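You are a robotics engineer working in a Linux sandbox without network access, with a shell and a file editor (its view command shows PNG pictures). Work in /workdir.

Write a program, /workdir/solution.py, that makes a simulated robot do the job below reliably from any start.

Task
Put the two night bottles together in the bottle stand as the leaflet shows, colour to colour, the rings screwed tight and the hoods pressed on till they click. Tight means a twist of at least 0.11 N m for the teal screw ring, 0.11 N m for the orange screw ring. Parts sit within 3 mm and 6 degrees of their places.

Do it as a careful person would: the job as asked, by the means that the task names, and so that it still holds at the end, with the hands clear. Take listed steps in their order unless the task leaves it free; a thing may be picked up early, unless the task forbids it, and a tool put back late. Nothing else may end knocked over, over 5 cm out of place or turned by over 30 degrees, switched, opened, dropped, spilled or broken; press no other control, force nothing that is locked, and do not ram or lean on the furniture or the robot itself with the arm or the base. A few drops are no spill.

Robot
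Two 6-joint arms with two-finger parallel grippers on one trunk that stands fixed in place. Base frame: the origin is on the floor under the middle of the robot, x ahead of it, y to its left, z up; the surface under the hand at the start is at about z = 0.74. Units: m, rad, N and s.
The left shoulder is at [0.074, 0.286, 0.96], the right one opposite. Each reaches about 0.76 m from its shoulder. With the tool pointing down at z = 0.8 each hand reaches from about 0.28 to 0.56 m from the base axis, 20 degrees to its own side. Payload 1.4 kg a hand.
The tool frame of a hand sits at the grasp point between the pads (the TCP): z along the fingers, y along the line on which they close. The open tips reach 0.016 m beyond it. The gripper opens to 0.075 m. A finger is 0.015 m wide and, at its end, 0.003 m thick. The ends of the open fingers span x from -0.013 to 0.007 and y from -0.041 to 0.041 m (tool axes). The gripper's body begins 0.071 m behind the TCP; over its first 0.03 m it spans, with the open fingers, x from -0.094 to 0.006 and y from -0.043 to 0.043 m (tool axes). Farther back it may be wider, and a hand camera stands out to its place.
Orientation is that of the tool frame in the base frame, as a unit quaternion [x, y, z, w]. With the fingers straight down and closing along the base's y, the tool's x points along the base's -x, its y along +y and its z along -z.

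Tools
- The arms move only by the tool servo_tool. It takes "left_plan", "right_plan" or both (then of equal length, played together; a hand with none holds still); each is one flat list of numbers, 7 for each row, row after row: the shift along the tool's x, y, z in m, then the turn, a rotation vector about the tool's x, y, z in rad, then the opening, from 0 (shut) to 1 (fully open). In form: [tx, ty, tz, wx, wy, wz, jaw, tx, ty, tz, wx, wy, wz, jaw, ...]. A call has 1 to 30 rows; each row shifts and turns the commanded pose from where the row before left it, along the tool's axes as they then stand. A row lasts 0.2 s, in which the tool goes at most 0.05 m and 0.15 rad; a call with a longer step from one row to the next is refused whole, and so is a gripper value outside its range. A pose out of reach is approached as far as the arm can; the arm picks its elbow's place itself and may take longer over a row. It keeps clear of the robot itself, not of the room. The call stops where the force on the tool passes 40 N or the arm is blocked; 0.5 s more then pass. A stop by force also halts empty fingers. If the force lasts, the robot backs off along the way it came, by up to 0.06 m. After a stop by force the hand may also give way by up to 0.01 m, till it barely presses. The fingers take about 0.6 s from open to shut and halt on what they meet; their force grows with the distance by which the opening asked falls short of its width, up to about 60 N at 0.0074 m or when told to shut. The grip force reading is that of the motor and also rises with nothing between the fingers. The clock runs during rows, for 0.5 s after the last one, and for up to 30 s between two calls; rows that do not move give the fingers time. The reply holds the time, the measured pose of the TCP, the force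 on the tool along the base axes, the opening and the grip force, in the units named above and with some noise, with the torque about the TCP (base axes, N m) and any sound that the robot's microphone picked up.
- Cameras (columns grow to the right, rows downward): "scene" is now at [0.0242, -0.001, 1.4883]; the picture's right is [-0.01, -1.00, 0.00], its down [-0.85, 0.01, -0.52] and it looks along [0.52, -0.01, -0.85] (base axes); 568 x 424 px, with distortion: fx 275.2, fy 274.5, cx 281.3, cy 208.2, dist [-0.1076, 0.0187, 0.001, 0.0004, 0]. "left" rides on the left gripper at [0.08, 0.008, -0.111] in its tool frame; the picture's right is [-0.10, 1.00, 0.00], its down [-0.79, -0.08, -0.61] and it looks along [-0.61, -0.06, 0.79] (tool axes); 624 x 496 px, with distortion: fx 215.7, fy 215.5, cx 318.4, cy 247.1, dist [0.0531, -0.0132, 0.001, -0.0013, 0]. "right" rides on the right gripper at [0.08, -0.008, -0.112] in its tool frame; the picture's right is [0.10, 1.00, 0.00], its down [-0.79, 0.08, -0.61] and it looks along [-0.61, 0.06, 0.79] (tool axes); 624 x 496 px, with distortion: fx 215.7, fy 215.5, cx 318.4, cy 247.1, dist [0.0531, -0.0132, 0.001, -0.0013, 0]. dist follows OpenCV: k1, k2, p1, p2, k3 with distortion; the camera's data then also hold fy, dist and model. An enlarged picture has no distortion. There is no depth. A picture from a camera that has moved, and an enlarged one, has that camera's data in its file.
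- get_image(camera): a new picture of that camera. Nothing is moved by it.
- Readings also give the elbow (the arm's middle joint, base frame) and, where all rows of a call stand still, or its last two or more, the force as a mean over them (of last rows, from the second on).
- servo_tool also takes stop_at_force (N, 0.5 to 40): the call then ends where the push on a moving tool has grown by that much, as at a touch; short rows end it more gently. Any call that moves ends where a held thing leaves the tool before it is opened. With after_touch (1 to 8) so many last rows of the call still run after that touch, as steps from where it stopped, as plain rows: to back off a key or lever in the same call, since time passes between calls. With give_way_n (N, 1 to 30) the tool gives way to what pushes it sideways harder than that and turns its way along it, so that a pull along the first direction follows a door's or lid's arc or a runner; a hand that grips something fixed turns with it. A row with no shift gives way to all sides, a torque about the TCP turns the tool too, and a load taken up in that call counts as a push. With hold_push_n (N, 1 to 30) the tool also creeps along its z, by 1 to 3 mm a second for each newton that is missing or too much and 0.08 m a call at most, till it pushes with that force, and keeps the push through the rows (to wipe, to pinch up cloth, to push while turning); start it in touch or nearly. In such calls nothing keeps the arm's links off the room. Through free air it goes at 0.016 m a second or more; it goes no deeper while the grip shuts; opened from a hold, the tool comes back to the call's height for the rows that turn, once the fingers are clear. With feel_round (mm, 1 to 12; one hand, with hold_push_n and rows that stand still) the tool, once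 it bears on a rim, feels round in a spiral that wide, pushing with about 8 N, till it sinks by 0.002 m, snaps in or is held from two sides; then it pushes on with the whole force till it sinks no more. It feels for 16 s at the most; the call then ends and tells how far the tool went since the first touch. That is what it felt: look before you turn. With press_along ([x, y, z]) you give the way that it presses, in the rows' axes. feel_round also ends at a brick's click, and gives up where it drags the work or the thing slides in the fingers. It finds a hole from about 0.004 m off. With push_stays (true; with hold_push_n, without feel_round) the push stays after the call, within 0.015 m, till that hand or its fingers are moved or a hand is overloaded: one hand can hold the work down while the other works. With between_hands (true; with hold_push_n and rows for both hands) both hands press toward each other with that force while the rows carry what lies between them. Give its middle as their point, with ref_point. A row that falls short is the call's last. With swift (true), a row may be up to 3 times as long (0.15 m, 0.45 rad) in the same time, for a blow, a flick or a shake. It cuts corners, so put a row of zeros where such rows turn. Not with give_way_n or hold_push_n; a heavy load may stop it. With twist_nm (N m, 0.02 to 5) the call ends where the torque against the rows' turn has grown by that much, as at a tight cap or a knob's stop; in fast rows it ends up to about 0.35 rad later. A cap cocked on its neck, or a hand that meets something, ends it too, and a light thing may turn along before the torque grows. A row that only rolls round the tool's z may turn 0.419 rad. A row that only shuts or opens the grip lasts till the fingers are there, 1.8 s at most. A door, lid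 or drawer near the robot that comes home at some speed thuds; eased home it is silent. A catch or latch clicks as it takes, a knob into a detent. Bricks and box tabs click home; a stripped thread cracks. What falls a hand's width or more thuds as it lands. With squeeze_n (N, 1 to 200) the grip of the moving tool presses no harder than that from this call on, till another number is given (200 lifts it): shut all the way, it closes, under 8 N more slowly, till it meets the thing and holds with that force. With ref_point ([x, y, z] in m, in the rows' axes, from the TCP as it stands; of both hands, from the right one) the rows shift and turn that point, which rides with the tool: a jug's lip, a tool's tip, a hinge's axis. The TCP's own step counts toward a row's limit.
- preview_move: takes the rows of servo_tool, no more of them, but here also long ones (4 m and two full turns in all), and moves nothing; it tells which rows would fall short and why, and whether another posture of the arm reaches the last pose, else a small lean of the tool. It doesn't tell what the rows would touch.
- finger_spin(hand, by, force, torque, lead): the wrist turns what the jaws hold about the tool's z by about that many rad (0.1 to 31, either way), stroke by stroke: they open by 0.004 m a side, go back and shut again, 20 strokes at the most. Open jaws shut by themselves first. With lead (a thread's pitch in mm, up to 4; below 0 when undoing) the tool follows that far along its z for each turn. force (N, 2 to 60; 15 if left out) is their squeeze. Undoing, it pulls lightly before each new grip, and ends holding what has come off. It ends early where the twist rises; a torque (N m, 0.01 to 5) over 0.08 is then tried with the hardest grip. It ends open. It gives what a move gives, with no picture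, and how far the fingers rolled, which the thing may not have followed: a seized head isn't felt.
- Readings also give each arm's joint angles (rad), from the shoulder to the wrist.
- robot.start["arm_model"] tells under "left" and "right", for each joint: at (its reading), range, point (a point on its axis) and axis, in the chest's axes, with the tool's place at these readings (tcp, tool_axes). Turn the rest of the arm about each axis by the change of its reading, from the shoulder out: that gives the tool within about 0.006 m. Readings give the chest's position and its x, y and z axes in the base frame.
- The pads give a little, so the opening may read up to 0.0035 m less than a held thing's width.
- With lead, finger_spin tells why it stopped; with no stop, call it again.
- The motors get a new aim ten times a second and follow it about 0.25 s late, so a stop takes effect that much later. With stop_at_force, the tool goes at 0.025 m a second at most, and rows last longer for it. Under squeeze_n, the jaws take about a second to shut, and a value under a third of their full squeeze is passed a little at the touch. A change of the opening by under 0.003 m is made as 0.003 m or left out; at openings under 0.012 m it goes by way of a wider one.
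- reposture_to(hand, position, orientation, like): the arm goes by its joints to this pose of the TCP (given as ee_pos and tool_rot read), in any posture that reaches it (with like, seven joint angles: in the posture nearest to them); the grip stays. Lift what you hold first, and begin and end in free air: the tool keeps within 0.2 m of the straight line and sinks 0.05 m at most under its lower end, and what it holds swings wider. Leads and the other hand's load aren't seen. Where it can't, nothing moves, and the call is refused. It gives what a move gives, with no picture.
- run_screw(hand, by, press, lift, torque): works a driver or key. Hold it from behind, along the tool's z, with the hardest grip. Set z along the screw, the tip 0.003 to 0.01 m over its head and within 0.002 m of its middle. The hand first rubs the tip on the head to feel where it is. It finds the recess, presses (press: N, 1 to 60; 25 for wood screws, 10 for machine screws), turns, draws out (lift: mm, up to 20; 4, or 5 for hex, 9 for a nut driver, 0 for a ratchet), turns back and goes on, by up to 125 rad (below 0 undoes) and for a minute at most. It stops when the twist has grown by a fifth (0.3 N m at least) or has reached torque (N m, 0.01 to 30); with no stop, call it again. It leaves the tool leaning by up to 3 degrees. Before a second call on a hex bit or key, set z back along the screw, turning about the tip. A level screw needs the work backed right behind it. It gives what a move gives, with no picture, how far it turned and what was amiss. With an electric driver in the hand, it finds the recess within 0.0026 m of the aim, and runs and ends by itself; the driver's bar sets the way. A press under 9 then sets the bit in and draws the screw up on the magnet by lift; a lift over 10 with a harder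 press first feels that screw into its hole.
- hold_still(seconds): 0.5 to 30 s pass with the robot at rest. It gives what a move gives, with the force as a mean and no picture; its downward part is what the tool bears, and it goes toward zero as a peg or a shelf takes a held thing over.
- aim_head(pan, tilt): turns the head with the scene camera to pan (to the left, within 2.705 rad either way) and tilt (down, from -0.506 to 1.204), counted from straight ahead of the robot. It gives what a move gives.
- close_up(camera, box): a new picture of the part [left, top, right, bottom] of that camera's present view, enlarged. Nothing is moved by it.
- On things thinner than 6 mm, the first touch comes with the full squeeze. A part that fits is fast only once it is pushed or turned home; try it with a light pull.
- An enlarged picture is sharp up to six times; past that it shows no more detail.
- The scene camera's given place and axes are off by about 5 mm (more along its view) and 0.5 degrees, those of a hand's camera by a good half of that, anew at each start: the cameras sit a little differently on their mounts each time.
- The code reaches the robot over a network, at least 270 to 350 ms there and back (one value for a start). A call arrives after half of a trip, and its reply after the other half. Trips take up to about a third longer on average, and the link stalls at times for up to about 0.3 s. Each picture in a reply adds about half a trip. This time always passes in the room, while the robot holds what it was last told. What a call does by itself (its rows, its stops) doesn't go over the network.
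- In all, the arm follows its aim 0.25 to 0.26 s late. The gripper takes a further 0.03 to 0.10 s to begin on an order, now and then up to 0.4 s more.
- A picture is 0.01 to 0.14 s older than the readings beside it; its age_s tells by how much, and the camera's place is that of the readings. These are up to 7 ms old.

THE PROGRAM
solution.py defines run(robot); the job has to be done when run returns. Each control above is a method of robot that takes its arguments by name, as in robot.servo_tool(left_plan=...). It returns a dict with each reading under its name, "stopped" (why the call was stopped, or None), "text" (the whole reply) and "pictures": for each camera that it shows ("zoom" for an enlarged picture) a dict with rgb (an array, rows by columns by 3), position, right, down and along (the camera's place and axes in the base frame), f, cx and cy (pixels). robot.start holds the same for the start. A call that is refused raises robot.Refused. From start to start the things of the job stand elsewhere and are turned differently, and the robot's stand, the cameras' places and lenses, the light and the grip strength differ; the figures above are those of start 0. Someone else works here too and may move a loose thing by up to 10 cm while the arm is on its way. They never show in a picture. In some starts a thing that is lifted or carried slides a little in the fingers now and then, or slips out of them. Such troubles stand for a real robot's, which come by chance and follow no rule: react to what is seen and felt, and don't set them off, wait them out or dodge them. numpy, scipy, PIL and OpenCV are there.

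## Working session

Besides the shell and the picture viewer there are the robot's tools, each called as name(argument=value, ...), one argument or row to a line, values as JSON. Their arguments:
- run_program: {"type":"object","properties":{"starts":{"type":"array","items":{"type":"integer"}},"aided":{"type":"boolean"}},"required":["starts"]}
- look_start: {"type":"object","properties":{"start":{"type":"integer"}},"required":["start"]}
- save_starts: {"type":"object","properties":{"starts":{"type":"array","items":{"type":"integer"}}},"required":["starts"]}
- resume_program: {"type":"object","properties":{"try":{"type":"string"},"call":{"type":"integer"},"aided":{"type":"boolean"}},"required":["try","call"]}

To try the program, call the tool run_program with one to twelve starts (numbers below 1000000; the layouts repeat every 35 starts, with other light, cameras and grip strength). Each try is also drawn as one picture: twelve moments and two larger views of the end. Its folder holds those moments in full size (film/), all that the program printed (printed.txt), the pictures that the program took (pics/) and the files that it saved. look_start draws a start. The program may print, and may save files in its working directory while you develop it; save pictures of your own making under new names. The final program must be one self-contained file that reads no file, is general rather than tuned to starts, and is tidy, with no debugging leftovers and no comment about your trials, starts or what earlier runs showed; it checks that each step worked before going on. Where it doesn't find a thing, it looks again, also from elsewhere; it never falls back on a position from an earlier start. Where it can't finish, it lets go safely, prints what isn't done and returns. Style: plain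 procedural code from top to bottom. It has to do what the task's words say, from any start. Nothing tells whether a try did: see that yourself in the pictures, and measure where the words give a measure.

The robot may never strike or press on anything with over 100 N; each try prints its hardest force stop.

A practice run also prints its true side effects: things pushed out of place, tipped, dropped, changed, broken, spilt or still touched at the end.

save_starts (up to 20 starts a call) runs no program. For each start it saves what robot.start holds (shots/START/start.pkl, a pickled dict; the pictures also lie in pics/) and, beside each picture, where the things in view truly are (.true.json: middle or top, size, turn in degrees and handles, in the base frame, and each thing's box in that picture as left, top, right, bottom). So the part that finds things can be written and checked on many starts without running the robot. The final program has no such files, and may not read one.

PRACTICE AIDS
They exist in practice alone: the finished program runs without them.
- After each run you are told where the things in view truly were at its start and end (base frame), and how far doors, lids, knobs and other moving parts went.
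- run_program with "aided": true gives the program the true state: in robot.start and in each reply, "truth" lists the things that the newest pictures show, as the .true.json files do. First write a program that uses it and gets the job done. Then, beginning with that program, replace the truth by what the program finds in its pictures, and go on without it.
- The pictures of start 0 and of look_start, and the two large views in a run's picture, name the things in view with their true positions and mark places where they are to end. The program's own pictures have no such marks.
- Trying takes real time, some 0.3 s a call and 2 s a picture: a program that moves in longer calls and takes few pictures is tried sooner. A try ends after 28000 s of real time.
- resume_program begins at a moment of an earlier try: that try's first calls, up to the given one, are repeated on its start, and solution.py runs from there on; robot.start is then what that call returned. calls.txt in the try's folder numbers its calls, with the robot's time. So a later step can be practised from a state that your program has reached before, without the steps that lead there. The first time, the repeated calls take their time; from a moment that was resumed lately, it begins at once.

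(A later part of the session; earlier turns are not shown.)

```bash
cd /workdir; cat src/a_geometry.py src/b_vision.py
```

```text
"""Assemble two baby bottles in their stand: bottles, vent tubes, teats, screw rings, hoods.

Every part is a solid of revolution, found by fitting its outline in the pictures. One Kalman
filter holds the parts' poses together with the errors of the cameras and of the arms' readings.
"""
from contextlib import suppress
from functools import cache
from itertools import product
from types import SimpleNamespace

import cv2
import numpy as np
from scipy.spatial import ConvexHull
from scipy.spatial.transform import Rotation

# ---------------------------------------------------------------- dimensions

TABLE = 0.74
TABLE_AREA = (0.18, 0.85), (-0.62, 0.62)
LEAFLET = (0.15, 0.42, 0.26)        # how far it leans back, its width, its height
UP = np.array([0.0, 0.0, 1.0])
SIDE = {"left": 1, "right": -1}
OTHER = {"left": "right", "right": "left"}
COLOURS = ("teal", "orange")

# Profiles of the parts: (radius, height) in mm, from the foot outwards and up.
PROFILES = {
    "socket": [(28, 12), (33.2, 12), (33.2, 36), (30.8, 36), (28, 33), (28, 12)],
    "bottle": [(0, 0), (25, 0), (27.5, 3), (27.5, 75), (20.5, 85), (20.5, 100), (0, 100)],
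    "tube": [(0, 0), (3.3, 0), (5.8, 5), (5.8, 60.5), (16, 60.5), (17.6, 66.5), (21, 66.5), (21, 68.5),
             (11.2, 68.5), (11.2, 77.5), (10, 79), (0, 79)],
    "teat": [(0, 0), (21, 0), (21, 2.5), (15.8, 2.5), (15.4, 16), (12, 21.5), (5, 27), (4.3, 30),
             (5.5, 34), (4.5, 37), (2.5, 38), (0, 38)],
    "ring": [(22.5, 0), (28.5, 0), (28.5, 3.7), (25.3, 3.7), (24.2, 17), (17, 17), (17, 14),
             (22.5, 14), (22.5, 0)],
    "hood": [(0, 0), (29, 0), (29, 7), (28.3, 7.5), (27.3, 30), (24.6, 40), (22, 47), (17.4, 52),
             (12, 54), (0, 54)],
    "sleeve": [(7, 8), (10.6, 8), (10.6, 74), (7, 74), (7, 8)],
}
# The plates under the two sockets and the two sleeves: length, width, thickness, corner radius.
PLATES = {"socket": (0.21, 0.104, 0.012, 0.02), "sleeve": (0.124, 0.06, 0.008, 0.016)}
# How far a part that is not upright can be tilted when it is at rest (degrees).
TILTS = {"bottle": (90, 180), "tube": (76, 67, 136, 180), "teat": (114, 180), "ring": (180,), "hood": (92, 180)}
CLEAR_ABOVE = {"bottle": 80}        # the glass neck's rim is too faint beside its thread to be of use
PRINTED_LINES = {"bottle": [(27.5, 19), (27.5, 57), (27.5, 70)]}

# The grips: the fingertips' height over the part's foot, its width there, the squeeze in N, and the
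# angles between the tool and the part's axis that the part's shape allows.
FROM_ABOVE = np.radians([-30, -15, 0, 10, 20, 28, 36, 43, 50, 58, 68, 78, 90])
ALL_ROUND = np.r_[np.radians([-90, -75, -60, -45]), FROM_ABOVE]
FROM_BELOW = np.radians([-150, -135, -120, -105, 55, 70, 85, 100, 115, 130, 145])
GRIPS = {"bottle": (0.055, 0.055, 25, ALL_ROUND), "tube": (0.0714, 0.0224, 15, FROM_ABOVE),
         "teat": (0.005, 0.0316, 7, FROM_ABOVE), "ring": (0.0078, 0.0503, 15, FROM_ABOVE),
         "hood": (0.014, 0.056, 18, ALL_ROUND), "ring's flange": (-0.006, 0.056, 40, FROM_ABOVE),
         "ring's rim": (0.003, 0.056, 20, np.radians([-150, 128, 135, 145, 160, 180])),
         "tube's stem": (0.026, 0.0116, 15, FROM_BELOW),
         "tube's neck": (0.04, 0.0116, 15, np.radians([-135, -120, -105, -90, -75, 115, 130, 145])),
         "tube's end": (0.008, 0.0116, 15, np.r_[np.radians([-90, 30, 37, 45]), FROM_BELOW])}
# These are good for moving a part, not for fitting it.
SPARE_GRIPS = {"tube": ("tube's stem", "tube's neck", "tube's end"), "ring": ("ring's rim",)}
# Tilts (degrees) at which a part can be left on the table, each with the ways of letting it go for that:
# at what tilt, and how high over the table.
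RELEASES = {"bottle": {0: [(0, 0)], 90: [(90, 0)]}, "tube": {76: [(76, 0), (92, 0)]},
            "teat": {0: [(0, 0), (35, 0)], 114: [(114, 0)]}, "ring": {0: [(0, 0), (45, 0), (58, 0.03), (50, 0.05)]},
            "hood": {0: [(0, 0), (25, 0)], 92: [(92, 0), (110, 0)]}}
SOFT = ("bottle", "teat", "hood")
# Where a part goes, in the leaflet's order: onto what, its foot's height over that one's foot, how far
# it reaches over what is there, and how much of that way is a close fit.
SEATS = {"bottle": ("socket", 0.012, 0.024, 0.024), "tube": ("bottle", 0.0335, 0.0665, 0.007),
         "teat": ("bottle", 0.102, 0.011, 0.011), "ring": ("bottle", 0.0955, 0.045, 0.01),
         "hood": ("bottle", 0.095, 0.045, 0.014)}
THREAD_PITCH, TIGHT_HEIGHT = 0.004, 0.091
MOST_ATTEMPTS = 10                  # at any one part

# The arm: link lengths (m), joint ranges (rad), and the hand camera's place in the tool frame.
UPPER_ARM, FOREARM, FOREARM_BEND = 0.264, np.hypot(0.245, 0.06), np.arctan2(0.06, 0.245)
WRIST_LINK, WRIST_TO_TCP = 0.074, np.array([0.044, 0.0, 0.1663])
JOINT_LOW = np.array([-2.58, -1.536, 0.035, -1.536, 0.035, -2.059])
JOINT_HIGH = np.array([3.02, 2.059, 3.054, 1.536, 3.107, 2.059])
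JOINT_STIFFNESS = np.array([300, 460, 370, 16, 10, 10])     # N m per rad
OPEN = 0.075

# The gripper as convex pieces, each a list of slabs (z, x from, x to, y from, y to) in mm.
# A finger's y counts outwards from its pad.
FINGER_PIECES = [[(16, -5, 6.5, 0, 2.7), (-12, -30, 6.5, 0, 7.7)],
                 [(-12, -30, 6.5, 0, 7.7), (-36, -58, 7, 0, 18)],
                 [(-36, -58, 7, 0, 18), (-45, -94, 7, 0, 25), (-66, -94, 7, 0, 28)]]
BODY_PIECES = [[(-57, -94, 6, -44, 44), (-102, -94, 6, -44, 44)],
               [(-102, -74, -14, -30, 30), (-200, -74, -14, -30, 30)],
               [(-105, -15, 80, -12, 12), (-125, -15, 80, -12, 12)],
               [(-98, 92, 97, -26, 26), (-116, 68, 111, -26, 26), (-142, 68, 78, -26, 26)]]
# A finger's outline as the hand's camera sees it.
FINGER_OUTLINE = np.array([(-29.8, 0.8, -12.3), (-14.4, -0.1, 4.8), (-4.6, 0, 15.6), (5.5, 0, 15.5),
                           (6.1, 2.7, 16.1), (6.3, 7.6, -11.9), (6.6, 15.4, -31.4)]) / 1000

S = SimpleNamespace()      # everything that the program knows during one run


# ---------------------------------------------------------------- rotations and kinematics

def unit(v):
    return v / (np.linalg.norm(v, axis=-1, keepdims=True) + 1e-12)


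def rot(vector):
    return cv2.Rodrigues(np.asarray(vector, float))[0]


def rotvec(R):
    return Rotation.from_matrix(R).as_rotvec()


def turn_onto(a, b):
    """The smallest rotation that takes direction a to direction b."""
    axis = np.cross(a, b)
    return rot(unit(axis) * np.arctan2(np.linalg.norm(axis), a @ b))


def about(point, R=np.eye(3)):
    """Maps a shift and a turn about point, in the axes R, to a twist about the base origin."""
    M = np.kron(np.eye(2), R)
    M[:3, 3:] = np.cross(point, R.T).T
    return M


def tool_axes(azimuth, lean):
    """Tool orientation with level jaws, the fingers leaning from straight down towards azimuth."""
    azimuth, lean = np.broadcast_arrays(np.asarray(azimuth, float), np.asarray(lean, float))
    ca, sa, cl, sl = np.cos(azimuth), np.sin(azimuth), np.cos(lean), np.sin(lean)
    return np.stack([np.stack([-ca * cl, -sa * cl, -sl], -1), np.stack([-sa, ca, 0 * ca], -1),
                     np.stack([ca * sl, sa * sl, -cl], -1)], -1)


def shoulder(hand):
    return np.array([0.06, 0.3 * SIDE[hand], 0.96])


def solve_arm(hand, p, R):
    """Joint angles for tool poses (any leading shape), and the length that the arm has to spare."""
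    side, z = SIDE[hand], R[..., 2]
    wrist = p - R @ WRIST_TO_TCP - shoulder(hand)
    yaw = np.arctan2(wrist[..., 1], wrist[..., 0])
    out = np.stack([np.cos(yaw), np.sin(yaw), 0 * yaw], -1)
    pitch = np.arctan2((z * out).sum(-1), z[..., 2]) % (2 * np.pi)
    u = np.hypot(wrist[..., 0], wrist[..., 1]) - 0.02 - WRIST_LINK * np.sin(pitch)
    v = wrist[..., 2] - WRIST_LINK * np.cos(pitch)
    span = np.hypot(u, v)
    bend = np.arccos(np.clip((span ** 2 - UPPER_ARM ** 2 - FOREARM ** 2) / (2 * UPPER_ARM * FOREARM), -1, 1))
    lift = np.arctan2(u, v) - np.arctan2(FOREARM * np.sin(bend), UPPER_ARM + FOREARM * np.cos(bend))
    elbow = bend + FOREARM_BEND
    swing = np.pi / 2 + side * np.arcsin(np.clip((z * np.cross(UP, out)).sum(-1), -1, 1))
    zero = np.cos(pitch)[..., None] * out - np.sin(pitch)[..., None] * UP
    roll = -side * np.arctan2((R[..., 0] * np.cross(z, zero)).sum(-1), (R[..., 0] * zero).sum(-1))
    return np.stack([-side * yaw, lift, elbow, pitch - lift - elbow, swing, roll], -1), UPPER_ARM + FOREARM - span


def arm_frames(hand, q):
    """A point on each joint's axis, the axes, and the tool pose for joint angles q."""
    side = SIDE[hand]
    out = np.array([np.cos(q[0]), -side * np.sin(q[0]), 0.0])
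    across = np.cross(UP, out)
    pitch = q[1] + q[2] + q[3]
    upper, fore, link, zero = (np.sin(a) * out + np.cos(a) * UP
                               for a in (q[1], q[1] + q[2] - FOREARM_BEND, pitch, pitch + np.pi / 2))
    points = np.cumsum([shoulder(hand), 0.02 * out, UPPER_ARM * upper, FOREARM * fore,
                        WRIST_LINK * link, np.zeros(3)], axis=0)
    z = np.sin(q[4]) * link - side * np.cos(q[4]) * across
    x = np.cos(q[5]) * zero - side * np.sin(q[5]) * np.cross(z, zero)
    R = np.stack([x, np.cross(z, x), z], -1)
    axes = np.array([-side * UP, across, across, across, -side * zero, -side * z])
    return points, axes, points[5] + R @ WRIST_TO_TCP, R


def slab_corners(slabs):
    return np.array([(x, y, z) for z, x0, x1, y0, y1 in slabs for x in (x0, x1) for y in (y0, y1)]) / 1000


@cache
def gripper_faces(opening):
    """Face equations of the gripper's convex pieces in the tool frame."""
    pieces = [slab_corners(slabs) for slabs in BODY_PIECES]
    pieces += [(slab_corners(slabs) + [0, opening / 2, 0]) * [1, side, 1]
               for slabs in FINGER_PIECES for side in (1, -1)]
    return [ConvexHull(piece).equations for piece in pieces]


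# ---------------------------------------------------------------- pictures

def make_view(camera, picture):
    """A picture with its camera model, as read, and its colour gradients."""
    u, _, vt = np.linalg.svd(np.stack([picture["right"], picture["down"], picture["along"]], -1))
    rgb = cv2.GaussianBlur(picture["rgb"].astype(np.float32), (0, 0), 0.8)
    red, green, blue = np.moveaxis(rgb / np.float32(0.8 * np.median(rgb[::4, ::4]) + 40), -1, 0)
    opponent = np.dstack([(red + green + blue) * 0.23, (red - green) * 1.3, (red + green) / 2 - blue])
    return SimpleNamespace(
        camera=camera, read=(np.array(picture["position"], float), u @ vt), rgb=rgb,
        f=np.array([picture["f"], picture.get("fy", picture["f"])]), c=np.array([picture["cx"], picture["cy"]]),
        dist=np.array(picture.get("dist", np.zeros(5))), size=np.array(rgb.shape[1::-1]),
        gx=cv2.Sobel(opponent, cv2.CV_32F, 1, 0, scale=0.125), gy=cv2.Sobel(opponent, cv2.CV_32F, 0, 1, scale=0.125))


def project(view, X):
    Y = (X - view.p) @ view.R
    depth = np.maximum(Y[..., 2], 1e-3)
    x, y = Y[..., 0] / depth, Y[..., 1] / depth
    k1, k2, p1, p2, k3 = view.dist
    r2 = np.minimum(x * x + y * y, 4.0)
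    k = 1 + r2 * (k1 + r2 * (k2 + r2 * k3))
    return np.stack([x * k + 2 * p1 * x * y + p2 * (r2 + 2 * x * x),
                     y * k + p1 * (r2 + 2 * y * y) + 2 * p2 * x * y], -1) * view.f + view.c


def in_picture(view, X, border=4):
    uv = project(view, X)
    return (unit(X - view.p) @ view.R[:, 2] > 0.5) & np.all((uv > border) & (uv < view.size - 1 - border), -1)


def sample(image, uv):
    """Image values at pixels uv, an array of shape (rows, columns, 2)."""
    uv = uv.astype(np.float32)
    return cv2.remap(image, uv[..., 0], uv[..., 1], cv2.INTER_LINEAR)


def edge_strength(view, uv, normal):
    gradient = sample(view.gx, uv) * normal[..., :1] + sample(view.gy, uv) * normal[..., 1:]
    return np.sqrt(np.einsum("...i,...i", gradient, gradient))


def nearest_edges(view, uv, normal, reach):
    """For each outline point: how far along its normal the likeliest edge lies, and how clear it is."""
    steps = np.arange(-np.ceil(2.5 * reach + 1), np.ceil(2.5 * reach + 1) + 0.1, 0.5)
    g = edge_strength(view, uv[:, None] + normal[:, None] * steps[:, None], normal[:, None])
    peak = (g[:, 1:-1] >= g[:, :-2]) & (g[:, 1:-1] > g[:, 2:])
    score = peak * np.minimum(g[:, 1:-1], 0.06) * np.exp(-0.5 * (steps[1:-1] / reach) ** 2)
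    best = score.argmax(1) + 1
    mass = np.exp(-0.5 * (steps - steps[best][:, None]) ** 2) * g ** 2
    clear = np.clip((g[np.arange(len(g)), best] - 0.008) / 0.025, 0, 1) * (score.max(1) > 0)
    return (mass * steps).sum(1) / (mass.sum(1) + 1e-12), clear


# ---------------------------------------------------------------- outlines of the parts

def make_shape(kind):
    corners = np.array(PROFILES[kind], float) / 1000
    sides = np.diff(corners, axis=0)
    solid = np.zeros((440, 160), np.uint8)          # the cross-section, at 0.25 mm a cell
    cv2.fillPoly(solid, [np.round(corners * 64000).astype(np.int32)], 1, shift=4)
    skin = [(r * np.cos(a), r * np.sin(a), h) for corner, side in zip(corners, sides)
            for r, h in np.linspace(corner, corner + side, int(np.linalg.norm(side) / 0.002) + 1, endpoint=False)
            for a in np.linspace(0, 2 * np.pi, int(np.pi * r / 0.001) + 1, endpoint=False)]
    padded = np.pad(solid, ((160, 160), (0, 160)))
    outside, inside = (cv2.distanceTransform(cells, cv2.DIST_L2, 5)[::4, ::4] / 4000 for cells in (1 - padded, padded))
    return SimpleNamespace(distance=outside - inside,
                           corners=corners, sides=sides, skin=np.array(skin), normals=unit(sides[:, ::-1] * [1, -1]),
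                           solid=cv2.erode(solid, np.ones((3, 3), np.uint8)) > 0,
                           lines=np.array(PRINTED_LINES.get(kind, [])) / 1000, clear=CLEAR_ABOVE.get(kind, 999) / 1000,
                           radius=corners[:, 0].max(), height=corners[:, 1].max())


SHAPES = {kind: make_shape(kind) for kind in PROFILES}


def hidden_by(shape, points, eye):
    """Which points the shape hides from the eye; all in the shape's frame."""
    way = unit(eye - points)
    to_middle = UP * shape.height / 2 - points
    along = (to_middle * way).sum(-1)
    bound = np.hypot(shape.radius, shape.height / 2)
    near = (np.linalg.norm(np.cross(to_middle, way), axis=-1) < bound) & (along > -bound)
    steps = np.maximum(along[near, None] - bound, 0) + np.arange(0.0012, 2 * bound, 0.0012)
    Y = (points[near, None] + way[near, None] * steps[..., None]) * 4000
    r, h = (np.hypot(Y[..., 0], Y[..., 1]) + 0.8).astype(int), np.round(Y[..., 2]).astype(int)
    hidden = np.zeros(len(points), bool)
    hidden[near] = (shape.solid[np.clip(h, 0, 439), np.minimum(r, 159)] & (h >= 0)).any(1)
    return hidden


def outline(shape, eye, step):
    """Points and tangents of the silhouette and the creases that the eye sees, in the shape's frame."""
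    distance, bearing = np.hypot(eye[0], eye[1]) + 1e-9, np.arctan2(eye[1], eye[0])
    rows = []                                       # radius, height, angle, tangent (out, round, up)
    for i, ((r, h), side, normal) in enumerate(zip(shape.corners, shape.sides, shape.normals)):
        length = np.linalg.norm(side)
        if abs(normal[0]) > 1e-3 and length > 0.0012:
            cosine = (r - normal[1] * (eye[2] - h) / normal[0]) / distance
            count = max(1, int(length / step))
            if abs(cosine) < 1:
                rows += [(r + side[0] * t, h + side[1] * t, sign * np.arccos(cosine), side[0], 0, side[1])
                         for t in (np.arange(count) + 0.5) / count for sign in (1, -1)]
        if r > 0 and h < shape.clear:
            before = shape.normals[i - 1]
            angles = np.linspace(0, 2 * np.pi, max(8, int(2 * np.pi * r / step)), endpoint=False)
            a, b = (n[0] * (distance * np.cos(angles) - r) + n[1] * (eye[2] - h) > 0 for n in (before, normal))
            convex = before[0] * normal[1] > before[1] * normal[0]
            shown = ((a != b) & convex) | (a & b & (before @ normal < 0.75))
            rows += [(r, h, angle, 0, 1, 0) for angle in angles[shown]]
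    rows += [(r, h, angle, 0, 1, 0) for r, h in shape.lines for angle in np.arange(-1.2, 1.2, step / r)]
    rows = np.array(rows)
    out = np.stack([np.cos(rows[:, 2] + bearing), np.sin(rows[:, 2] + bearing), np.zeros(len(rows))], -1)
    points = rows[:, :1] * out + rows[:, 1:2] * UP
    tangents = unit(rows[:, 3:4] * out + rows[:, 4:5] * np.cross(UP, out) + rows[:, 5:] * UP)
    seen = ~hidden_by(shape, points, eye)
    return points[seen], tangents[seen]


def hidden_by_gripper(p, R, opening, points, eye, own_camera):
    """Which points a gripper at pose p, R hides from the eye."""
    start, end, margin = (points - p) @ R, (eye - p) @ R, 0.0015 if own_camera else 0.006
    hidden = np.zeros(len(points), bool)
    faces = gripper_faces(round(opening, 3))
    for piece in faces[:2] + faces[4:] if own_camera else faces:
        a, b = (at @ piece[:, :3].T + piece[:, 3] - margin for at in (start, end))
        t = a / (a - b + 1e-12)
        hidden |= np.where(a > b, t, 0).max(1) < np.minimum(np.where(a < b, t, 1).min(1), 1)
    return hidden


def hidden_by_arm(hand, points, eye, own_camera):
    """Which points a hand, or its arm, hides from the eye."""
    hidden = hidden_by_gripper(*frame(hand)[:2], S.reply[hand + "_opening"], points, eye, own_camera)
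    if not own_camera:
        way = unit(eye - points)
        for ball in arm_balls(hand, S.arms[hand].joints):
            hidden |= (np.linalg.norm(np.cross(ball - points, way), axis=1) < 0.055) & \
                      (np.linalg.norm(ball - eye) < np.linalg.norm(points - eye, axis=1))
    return hidden


def arm_balls(hand, q):
    """Centres of balls of about 5 cm radius that cover the arm from the shoulder to the wrist."""
    points, axes, _, _ = arm_frames(hand, q)
    return np.vstack([np.linspace(points[1], points[2], 6), np.linspace(points[2], points[3], 6)[1:],
                      (points[3] + points[4]) / 2, points[4] + 0.04 * SIDE[hand] * axes[4]])


def squash(name):
    """How the jaws deform a soft part that they hold."""
    part = S.parts[name]
    if not (part.known and part.parent in SIDE and part.kind in SOFT):
        return np.eye(3)
    across = frame(part.parent)[1][:, 1]
    share = np.clip((S.reply[part.parent + "_opening"] + 0.0004) / GRIPS[part.kind][1], 0.6, 1)
    return np.eye(3) - (1 - share) * np.outer(across, across)


def visible_outline(view, name, p, R):
    """The outline of a part at pose p, R, without what other things hide, and the share that is left."""
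    shape = SHAPES[S.parts[name].kind]
    step = np.clip(4 * np.linalg.norm(p - view.p) / view.f[0], 0.0015, 0.004)
    M = squash(name) @ R
    points, tangents = outline(shape, np.linalg.solve(M, view.p - p), step)
    points, tangents = p + points @ M.T, tangents @ M.T
    seen = in_picture(view, points)
    for other, part in S.parts.items():
        if other != name and located(other) and seen.any():
            po, Ro, _ = frame(other)
            seen[seen] = ~hidden_by(SHAPES[part.kind], (points[seen] - po) @ Ro, (view.p - po) @ Ro)
    for hand in SIDE:
        if seen.any():
            seen[seen] = ~hidden_by_arm(hand, points[seen], view.p, hand == view.camera)
    return points[seen], tangents[seen], seen.mean()


def outline_in_picture(view, points, tangents):
    """Pixels, edge normals, and each pixel's movement per twist of the points about the base origin."""
    uv = project(view, points)
    slope = np.stack([project(view, points + 1e-5 * axis) - uv for axis in np.eye(3)], -1) / 1e-5
    along = unit(np.einsum("nij,nj->ni", slope, tangents))
    return uv, along[:, ::-1] * [1, -1], np.concatenate([slope, np.cross(points[:, None], slope)], -1)


def best_shift(view, uv, normal, spread):
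    """The shift of an outline, of covariance spread in pixels, that lays it best on the picture's edges."""
    reach = np.minimum(3.5 * np.sqrt(np.diag(spread)) + 1.5, 90)
    step = 1.5 if reach.max() < 45 else 2.2
    grid = np.stack(np.meshgrid(*(np.arange(-(r // step), r // step + 1) * step for r in reach)), -1).reshape(-1, 2)
    cost = np.einsum("ni,ij,nj->n", grid, np.linalg.inv(spread + np.eye(2)), grid)
    grid, cost = grid[cost < 13], cost[cost < 13]
    every = max(1, len(uv) // 90)
    strength = edge_strength(view, uv[None, ::every] + grid[:, None], normal[None, ::every])
    return grid[np.argmax(np.minimum(strength / 0.05, 1).mean(1) - 0.004 * cost)]


def moved(twist, points, pivot):
    """Points after a twist about the base origin, applied as a true rotation about the pivot."""
    return pivot + twist[:3] + np.cross(twist[3:], pivot) + (points - pivot) @ rot(twist[3:]).T


def fit_outline(view, trace, pivot, spread):
    """Fits the outline trace(twist) to the picture, for a twist of prior covariance spread.

    Returns the twist, its information matrix and vector from the picture alone, and the share of
    the outline that lies on edges."""
    twist = np.zeros(6)
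    points, tangents = trace(twist)
    if len(points) < 12:
        return None
    uv, normal, motion = outline_in_picture(view, points, tangents)
    middle = motion.mean(0)
    in_pixels = middle @ spread @ middle.T
    twist = spread @ middle.T @ np.linalg.solve(in_pixels + 0.25 * np.eye(2), best_shift(view, uv, normal, in_pixels))
    rest = spread - spread @ middle.T @ np.linalg.solve(in_pixels + np.eye(2), middle @ spread)
    wide = np.clip(np.sqrt(np.einsum("nij,jk,nik->n", motion, rest, motion).max()), 1.5, 6)
    prior = np.linalg.inv(spread)
    for number, reach in enumerate(np.geomspace(wide, 1.0, 6)):
        if number in (0, 3):
            base = twist
            traced, tangents = trace(base)
            if len(traced) < 12:
                return None
        points = moved(twist - base, traced, pivot)
        uv, normal, motion = outline_in_picture(view, points, tangents)
        J = np.einsum("ni,nij->nj", normal, motion)
        offset, clear = nearest_edges(view, uv, normal, reach)
        target = offset + J @ twist
        for _ in range(4):
            weight = clear / (1 + ((target - J @ twist) / (0.7 * reach)) ** 2) ** 2 / max(1.0, reach / 1.5) ** 2
            H, b = J.T @ (J * weight[:, None]), J.T @ (weight * target)
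            twist = np.linalg.solve(H + prior, b)
    return SimpleNamespace(twist=twist, H=H, b=b, count=len(points), uv=uv,
                           quality=np.mean(clear * (np.abs(target - J @ twist) < 1.0)))
```

```bash
cd /workdir; cat src/c_filter.py src/d_motion.py
```

```text
# ---------------------------------------------------------------- the filter

# Standard deviations of the errors (m, rad).
SCENE_ERROR = [0.004, 0.004, 0.006] + [0.007] * 3
MOUNT_ERROR = [0.002, 0.002, 0.004] + [0.004] * 3
ARM_ERROR = [0.012, 0.012, 0.012, 0.012, 0.012, 0.05] + [0.01] * 3 + [0.003] * 3 + [0.02] * 3 + [0.003] * 3
POSTURE_ERROR = np.array([0.003] * 3 + [0.015] * 3)


def add_state(name, deviations, mean=0.0):
    """Gives the filter a block of unknowns, or starts an existing block anew."""
    if name not in S.block:
        S.block[name] = slice(len(S.x), len(S.x) + len(deviations))
        S.x, S.P = np.pad(S.x, (0, len(deviations))), np.pad(S.P, (0, len(deviations)))
    block = S.block[name]
    S.x[block], S.P[block], S.P[:, block] = mean, 0, 0
    S.P[block, block] = np.diag(np.square(deviations))


def loosen(name, deviations):
    S.P[S.block[name], S.block[name]] += np.diag(np.square(deviations))


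def put_part(name, parent, position, deviations, R=np.eye(3)):
    """Sets where a part's foot is believed to be, in the frame of its parent (None: the base)."""
    part = S.parts[name]
    part.parent, part.R, part.known = parent, R, True
    add_state(name, deviations, np.r_[position, 0, 0])


def located(name):
    """Whether the place of a part is known, and that of whatever it sits on."""
    return name not in S.parts or (S.parts[name].known and located(S.parts[name].parent))


def arm_error_basis(hand, p, R):
    """Shift and turn of the tool per unknown of the arm: joint offsets, sag, tool offset, base offset."""
    points, axes, _, _ = arm_frames(hand, solve_arm(hand, p, R)[0])
    joints = np.hstack([np.cross(axes, p - points), axes]).T
    masses = [(points[2] + points[3]) / 2, points[4]]
    sag = [np.cross(masses[0] - points[1], -UP) @ axes[1] + np.cross(masses[1] - points[1], -UP) @ axes[1],
           np.cross(masses[0] - points[2], -UP) @ axes[2] + np.cross(masses[1] - points[2], -UP) @ axes[2],
           np.cross((points[4] + p) / 2 - points[3], -UP) @ axes[3] * 4]
    return np.hstack([joints, joints[:, 1:4] * sag, np.kron(np.eye(2), R), np.eye(6)[:, :3]])


def note_pose(hand, p, R):
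    """Takes in a hand's pose as read. What was learnt about its last posture fades as it moves."""
    arm = S.arms[hand]
    joints = solve_arm(hand, p, R)[0]
    change = np.linalg.norm(p - arm.noted[0]) + 0.1 * np.linalg.norm(rotvec(R @ arm.noted[1].T))
    if change > 0.002:
        keep = np.exp(-change / 0.15)
        block = S.block[hand + " posture"]
        S.x[block] *= keep
        S.P[block] *= keep
        S.P[:, block] *= keep
        loosen(hand + " posture", POSTURE_ERROR * np.sqrt(1 - keep ** 2))
        arm.noted = p, R
    arm.read, arm.joints, arm.basis = (p, R), joints, arm_error_basis(hand, p, R)


def note_reply(reply):
    if "left_ee_pos" in reply:
        S.reply = reply
        for hand in SIDE:
            note_pose(hand, *read_pose(reply, hand))
    return reply


def read_pose(reply, hand):
    return np.array(reply[hand + "_ee_pos"], float), Rotation.from_quat(reply[hand + "_tool_rot"]).as_matrix()


def frame(name):
    """Best estimate of the pose of a hand or part, and its twist per change of the filter's state."""
    G = np.zeros((6, len(S.x)))
    if name is None:
        return np.zeros(3), np.eye(3), G
    if name in SIDE:
        arm = S.arms[name]
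        error = arm.basis @ S.x[S.block[name]] + S.x[S.block[name + " posture"]]
        p, R = arm.read[0] + error[:3], rot(error[3:]) @ arm.read[1]
        G[:, S.block[name + " posture"]] = about(p)
        G[:, S.block[name]] = about(p) @ arm.basis
        return p, R, G
    part, x = S.parts[name], S.x[S.block[name]]
    p, R, G = frame(part.parent)
    p, own = p + R @ x[:3], R @ part.R
    G[:, S.block[name]] = np.hstack([about(p, R)[:, :3], about(p, own)[:, 3:5]])
    return p, own @ rot([x[3], x[4], 0]), G


def middle_of(name):
    p, R, _ = frame(name)
    return p + R[:, 2] * SHAPES[S.parts[name].kind].height / 2


def aim(view):
    """Brings the view's camera pose up to date with the filter."""
    if view.camera in SIDE:
        p, R, view.G = frame(view.camera)
        p, R = p + R @ S.arms[view.camera].mount[0], R @ S.arms[view.camera].mount[1]
    else:
        (p, R), view.G = view.read, np.zeros((6, len(S.x)))
    block = S.block[view.camera + " camera"]
    view.p, view.R = p + R @ S.x[block][:3], R @ rot(S.x[block][3:])
    view.G[:, block] = about(view.p, R)
    return view


def take_in(camera, picture):
    view = make_view(camera, picture)
    if camera in SIDE:
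        offset, turn = S.arms[camera].mount
        R = view.read[1] @ turn.T
        note_pose(camera, view.read[0] - R @ offset, R)
    return aim(view)


def update(G, fit, slack):
    """Takes in a fit of the twist G @ state, which also holds an error of covariance slack."""
    gain = S.P @ G.T @ np.linalg.inv(np.eye(6) + fit.H @ (G @ S.P @ G.T + slack))
    S.x = S.x + gain @ fit.b
    S.P = S.P - gain @ fit.H @ G @ S.P
    S.P = (S.P + S.P.T) / 2


def fit_part(view, name):
    """Fits a part's outline near where the filter expects it; None if too little of it is in view."""
    aim(view)
    p, R, G = frame(name)
    G = G - view.G
    shape = SHAPES[S.parts[name].kind]
    middle = p + R[:, 2] * shape.height / 2
    if not in_picture(view, middle, -0.05 * view.f[0] / np.linalg.norm(middle - view.p)):
        return None
    distance = np.linalg.norm(middle - view.p)
    pixel = distance / view.f[0]
    rough = 2.0 if S.parts[name].kind in ("bottle", "hood") else 1.0
    M = about(middle, turn_onto(UP, unit(middle - view.p)))
    size_error = 0.003 + 0.25 * pixel / shape.radius
    slack = M @ np.diag(np.square([0.0001 + 0.2 * pixel] * 2 + [distance * size_error] + [0.005 + size_error] * 3)) \
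        @ M.T * rough
    shares = []

    def trace(twist):
        points, tangents, share = visible_outline(view, name, moved(twist, p, middle), rot(twist[3:]) @ R)
        shares.append(share)
        return points, tangents

    spread = G @ S.P @ G.T + slack
    fit = fit_outline(view, trace, middle, spread)
    if fit is None or shares[-1] < 0.15:
        return None
    fit.G, fit.slack, fit.share = G, slack, shares[-1]
    fit.surprise = fit.twist @ np.linalg.solve(spread, fit.twist)
    fit.good = fit.quality > {"teat": 0.3, "bottle": 0.35, "hood": 0.35}.get(S.parts[name].kind, 0.45) and fit.surprise < 30
    return fit


def observe(view, names):
    """Fits these parts in the view, and takes in the fits that are good. Returns all fits by name."""
    fits = {}
    for name in names:
        fit = fit_part(view, name) if located(name) else None
        if fit is not None:
            fits[name] = fit
            if fit.good:
                update(fit.G, fit, fit.slack)
    return fits


def observe_fingers(view):
    """Finds the empty fingers in their hand's picture, which tells how the camera sits on its mount."""
    hand = view.camera
    p, R, G = frame(hand)
    pieces = list(zip(FINGER_OUTLINE, FINGER_OUTLINE[1:], (12, 6, 6, 3, 14, 12)))
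    points = np.vstack([np.linspace(a, b, 2 * count + 1)[1::2] for a, b, count in pieces])
    tangents = np.vstack([[unit(b - a)] * count for a, b, count in pieces])
    points += [0, S.reply[hand + "_opening"] / 2, 0]
    points, tangents = (np.vstack([v, v * [1, -1, 1]]) @ R.T for v in (points, tangents))
    seen = in_picture(aim(view), p + points)
    slack = about(p) @ np.diag(np.square([0.0002] * 3 + [0.003] * 3)) @ about(p).T
    G, fits = G - view.G, []
    for depth in np.arange(-0.012, 0.013, 0.003):
        shift = depth * unit(p - view.p)
        fit = fit_outline(view, lambda twist: (moved(twist, p + shift + points[seen], p), tangents[seen]), p,
                          G @ S.P @ G.T + slack)
        fit.b += fit.H[:, :3] @ shift
        fits.append(fit)
    best = max(fits, key=lambda fit: fit.quality)
    if best.quality > 0.8:
        update(G, best, slack)
    return best.quality > 0.8


def start_filter(reply):
    S.x, S.P, S.block, S.arms, S.parts = np.zeros(0), np.zeros((0, 0)), {}, {}, {}
    S.leaflet, S.clicks = None, 0
    add_state("scene camera", SCENE_ERROR)
    for hand in SIDE:
        p, R = read_pose(reply, hand)
        position, axes = make_view(hand, reply["pictures"][hand]).read
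        S.arms[hand] = SimpleNamespace(noted=(p, R), command=(p, R), jaw=1.0, push=0.0, astray=False,
                                       watching=False, mount=((position - p) @ R, R.T @ axes))
        add_state(hand, ARM_ERROR)
        add_state(hand + " posture", POSTURE_ERROR)
        add_state(hand + " camera", MOUNT_ERROR)
    for colour in COLOURS:
        for kind in PROFILES:
            S.parts[f"{colour} {kind}"] = SimpleNamespace(kind=kind, colour=colour, known=False, parent=None,
                                                           seated=False, fast=False, grip=None, attempts=0, doubts=0)
            add_state(f"{colour} {kind}", [0.0] * 5)
    note_reply(reply)
    S.whole = {camera: take_in(camera, reply["pictures"][camera]) for camera in SIDE}




# ---------------------------------------------------------------- moving and looking

TOUCH = 7.0     # an upward force over this is more than the joints' friction


class Setback(Exception):
    """A step did not work; the text says what was seen or felt."""


def require(condition, text):
    if not condition:
        raise Setback(text)


def call(tool, **arguments):
    reply = note_reply(getattr(S.robot, tool)(**arguments))
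    S.clicks += any(line.startswith("heard") and ("snap" in line or "click" in line) for line in reply["text"].split("\n"))
    return reply


def reading_for(hand, p, R):
    """The pose that a hand must read for its tool to be truly at p, R."""
    now, turned, _ = frame(hand)
    keep = np.exp(-(np.linalg.norm(p - now) + 0.1 * np.linalg.norm(rotvec(R @ turned.T))) / 0.15)
    read = p, R
    for _ in range(2):
        error = arm_error_basis(hand, *read) @ S.x[S.block[hand]] + keep * S.x[S.block[hand + " posture"]]
        read = p - error[:3], rot(-error[3:]) @ R
    return read


def play(hand, poses, step=0.04, turn=0.13, rest=2, **options):
    """Leads the commanded pose through these poses, then rests. Returns the last reply."""
    arm = S.arms[hand]
    rows, (p, R) = [], arm.command
    for goal, axes in poses:
        swing = rotvec(R.T @ axes)
        count = int(max(1, np.ceil(np.linalg.norm(goal - p) / step), np.ceil(np.linalg.norm(swing) / turn)))
        rows += [[*((goal - p) @ R @ rot(swing * i / count) / count), *(swing / count), arm.jaw] for i in range(count)]
        p, R = goal, axes
    rows += [[0.0] * 6 + [arm.jaw]] * rest
    for first in range(0, len(rows), 30):
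        reply = call("servo_tool", **{hand + "_plan": np.ravel(rows[first:first + 30]).tolist()}, **options)
        if "out of reach" in reply["text"]:
            reply["stopped"] = "out of reach"
        if reply["stopped"]:
            (p, R), arm.push = arm.read, 0.0
            break
    arm.command = p, R
    arm.astray |= bool(reply["stopped"]) or "hold_push_n" in options
    return reply


def nudge(hand, shift=np.zeros(3), rotation=np.eye(3), **options):
    p, R = S.arms[hand].command
    return play(hand, [(p + shift, rotation @ R)], **options)


def set_jaws(hand, width, rest=2, **options):
    S.arms[hand].jaw = float(np.clip(width / OPEN, 0, 1))
    return play(hand, [], rest=rest, **options)


def upward_force(hand):
    return S.reply.get(hand + "_mean force", S.reply[hand + "_ft_force"])[2]


def gripping(hand):
    return S.reply[hand + "_opening"] > 0.004


def check_move(hand, reply):
    require(held_by(hand) is None or gripping(hand), f"the {held_by(hand)} slipped out of the {hand} hand")
    require(reply["stopped"] in (None, "out of reach"), f"the {hand} hand {reply['stopped']}")


def travel(hand, p, R):
    """Moves a hand through free air. If its commanded pose is not known exactly, that is set anew first."""
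    arm = S.arms[hand]
    arm.watching = False
    if arm.astray:
        arm.command, arm.astray = arm.read, False
        with suppress(S.robot.Refused):
            call("reposture_to", hand=hand, position=arm.read[0].tolist(), like=S.reply[hand + "_joint angles"],
                 orientation=Rotation.from_matrix(arm.read[1]).as_quat().tolist())
    check_move(hand, play(hand, plan_route(hand, p, R), rest=4))


def park(hand):
    spot = np.array([0.25, 0.5 * SIDE[hand], 1.0])
    if np.linalg.norm(frame(hand)[0] - spot) > 0.04:
        travel(hand, spot, tool_axes(0, 0))


def offset_from(hand, goal, way):
    """How far the tool stands off the pose goal() along way, and its miss across that."""
    miss = goal()[0] - frame(hand)[0]
    return -miss @ way, miss - (miss @ way) * way


def approach(hand, goal, way, end, stride, steer=0.8):
    """Goes against way in strides till the pose goal() is only end away. False if the tool meets something first.

    The joints' play makes the tool jump aside where it turns back, so the course is only corrected on the way down."""
    for _ in range(20):
        gap, aside = offset_from(hand, goal, way)
        if gap < end + 0.0008:
            return True
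        down = (gap - end) / np.ceil((gap - end) / stride)
        check_move(hand, nudge(hand, steer * aside - way * down, rot(steer * rotvec(goal()[1] @ frame(hand)[1].T)),
                               rest=3, step=np.clip(down / 3, 0.002, 0.015)))
        if upward_force(hand) > TOUCH:
            break
    return False


def line_up(hand, goal, way, end, tolerance):
    """Approaches till the pose goal() is only end away, and again from higher up if it is not met closely enough."""
    for again in range(4):
        if again:
            rise(hand, 0.012, way)
        free = approach(hand, goal, way, end, 0.004)
        gap, aside = offset_from(hand, goal, way)
        require(free or gap < end + 0.002, f"the {hand} hand meets something on its way down")
        if max(np.linalg.norm(aside), (end - gap) / 2) < tolerance * (1 + 0.4 * again):
            return
    raise Setback(f"the {hand} hand does not get to its place")


def braced(hand, p, R, force):
    """The pose to command for the tool to stay at p, R under an upward force, since the joints are soft."""
    points, axes, _, _ = arm_frames(hand, solve_arm(hand, p, R)[0])
    J = np.hstack([np.cross(axes, p - points), axes]).T
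    give = J @ (J[2] * force / JOINT_STIFFNESS)
    return p - give[:3], rot(-give[3:]) @ R


def bear_down(hand, force):
    """Adds this much to the downward push, without pushing sideways."""
    p, R = S.arms[hand].read
    spot, axes = braced(hand, p, R, force)
    S.arms[hand].push += force
    return nudge(hand, spot - p, axes @ R.T, step=0.003, rest=3)


def unload(hand):
    """Eases off until the tool no longer presses."""
    arm = S.arms[hand]
    for _ in range(6):
        force = upward_force(hand)
        if force < 4:
            break
        if arm.push > 1:
            bear_down(hand, -min(arm.push, force - 1))
        else:
            nudge(hand, UP * (force - 1) / 2500, step=0.003, rest=3)
    arm.command, arm.push = (arm.read[0], arm.command[1]), 0.0


def rise(hand, height, way=UP):
    check_move(hand, nudge(hand, way * height, step=np.clip(height / 6, 0.004, 0.015), rest=2))


def whole_view(camera):
    S.whole[camera] = take_in(camera, S.robot.get_image(camera=camera)["pictures"][camera])
    return S.whole[camera]


def enlarged_view(camera, point, radius):
    """An enlarged picture of what lies within radius of the point."""
    whole = aim(S.whole[camera])
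    half = radius * whole.f[1] / max((point - whole.p) @ whole.R[:, 2], 0.03)
    half = np.clip(half, whole.size[1] / 12, whole.size[1] / 2 - 1) * whole.size / whole.size[1]
    middle = np.clip(project(whole, point), half, whole.size - half)
    box = [int(v) for v in (*(middle - half), *(middle + half))]
    return take_in(camera, S.robot.close_up(camera=camera, box=box)["pictures"]["zoom"])
```

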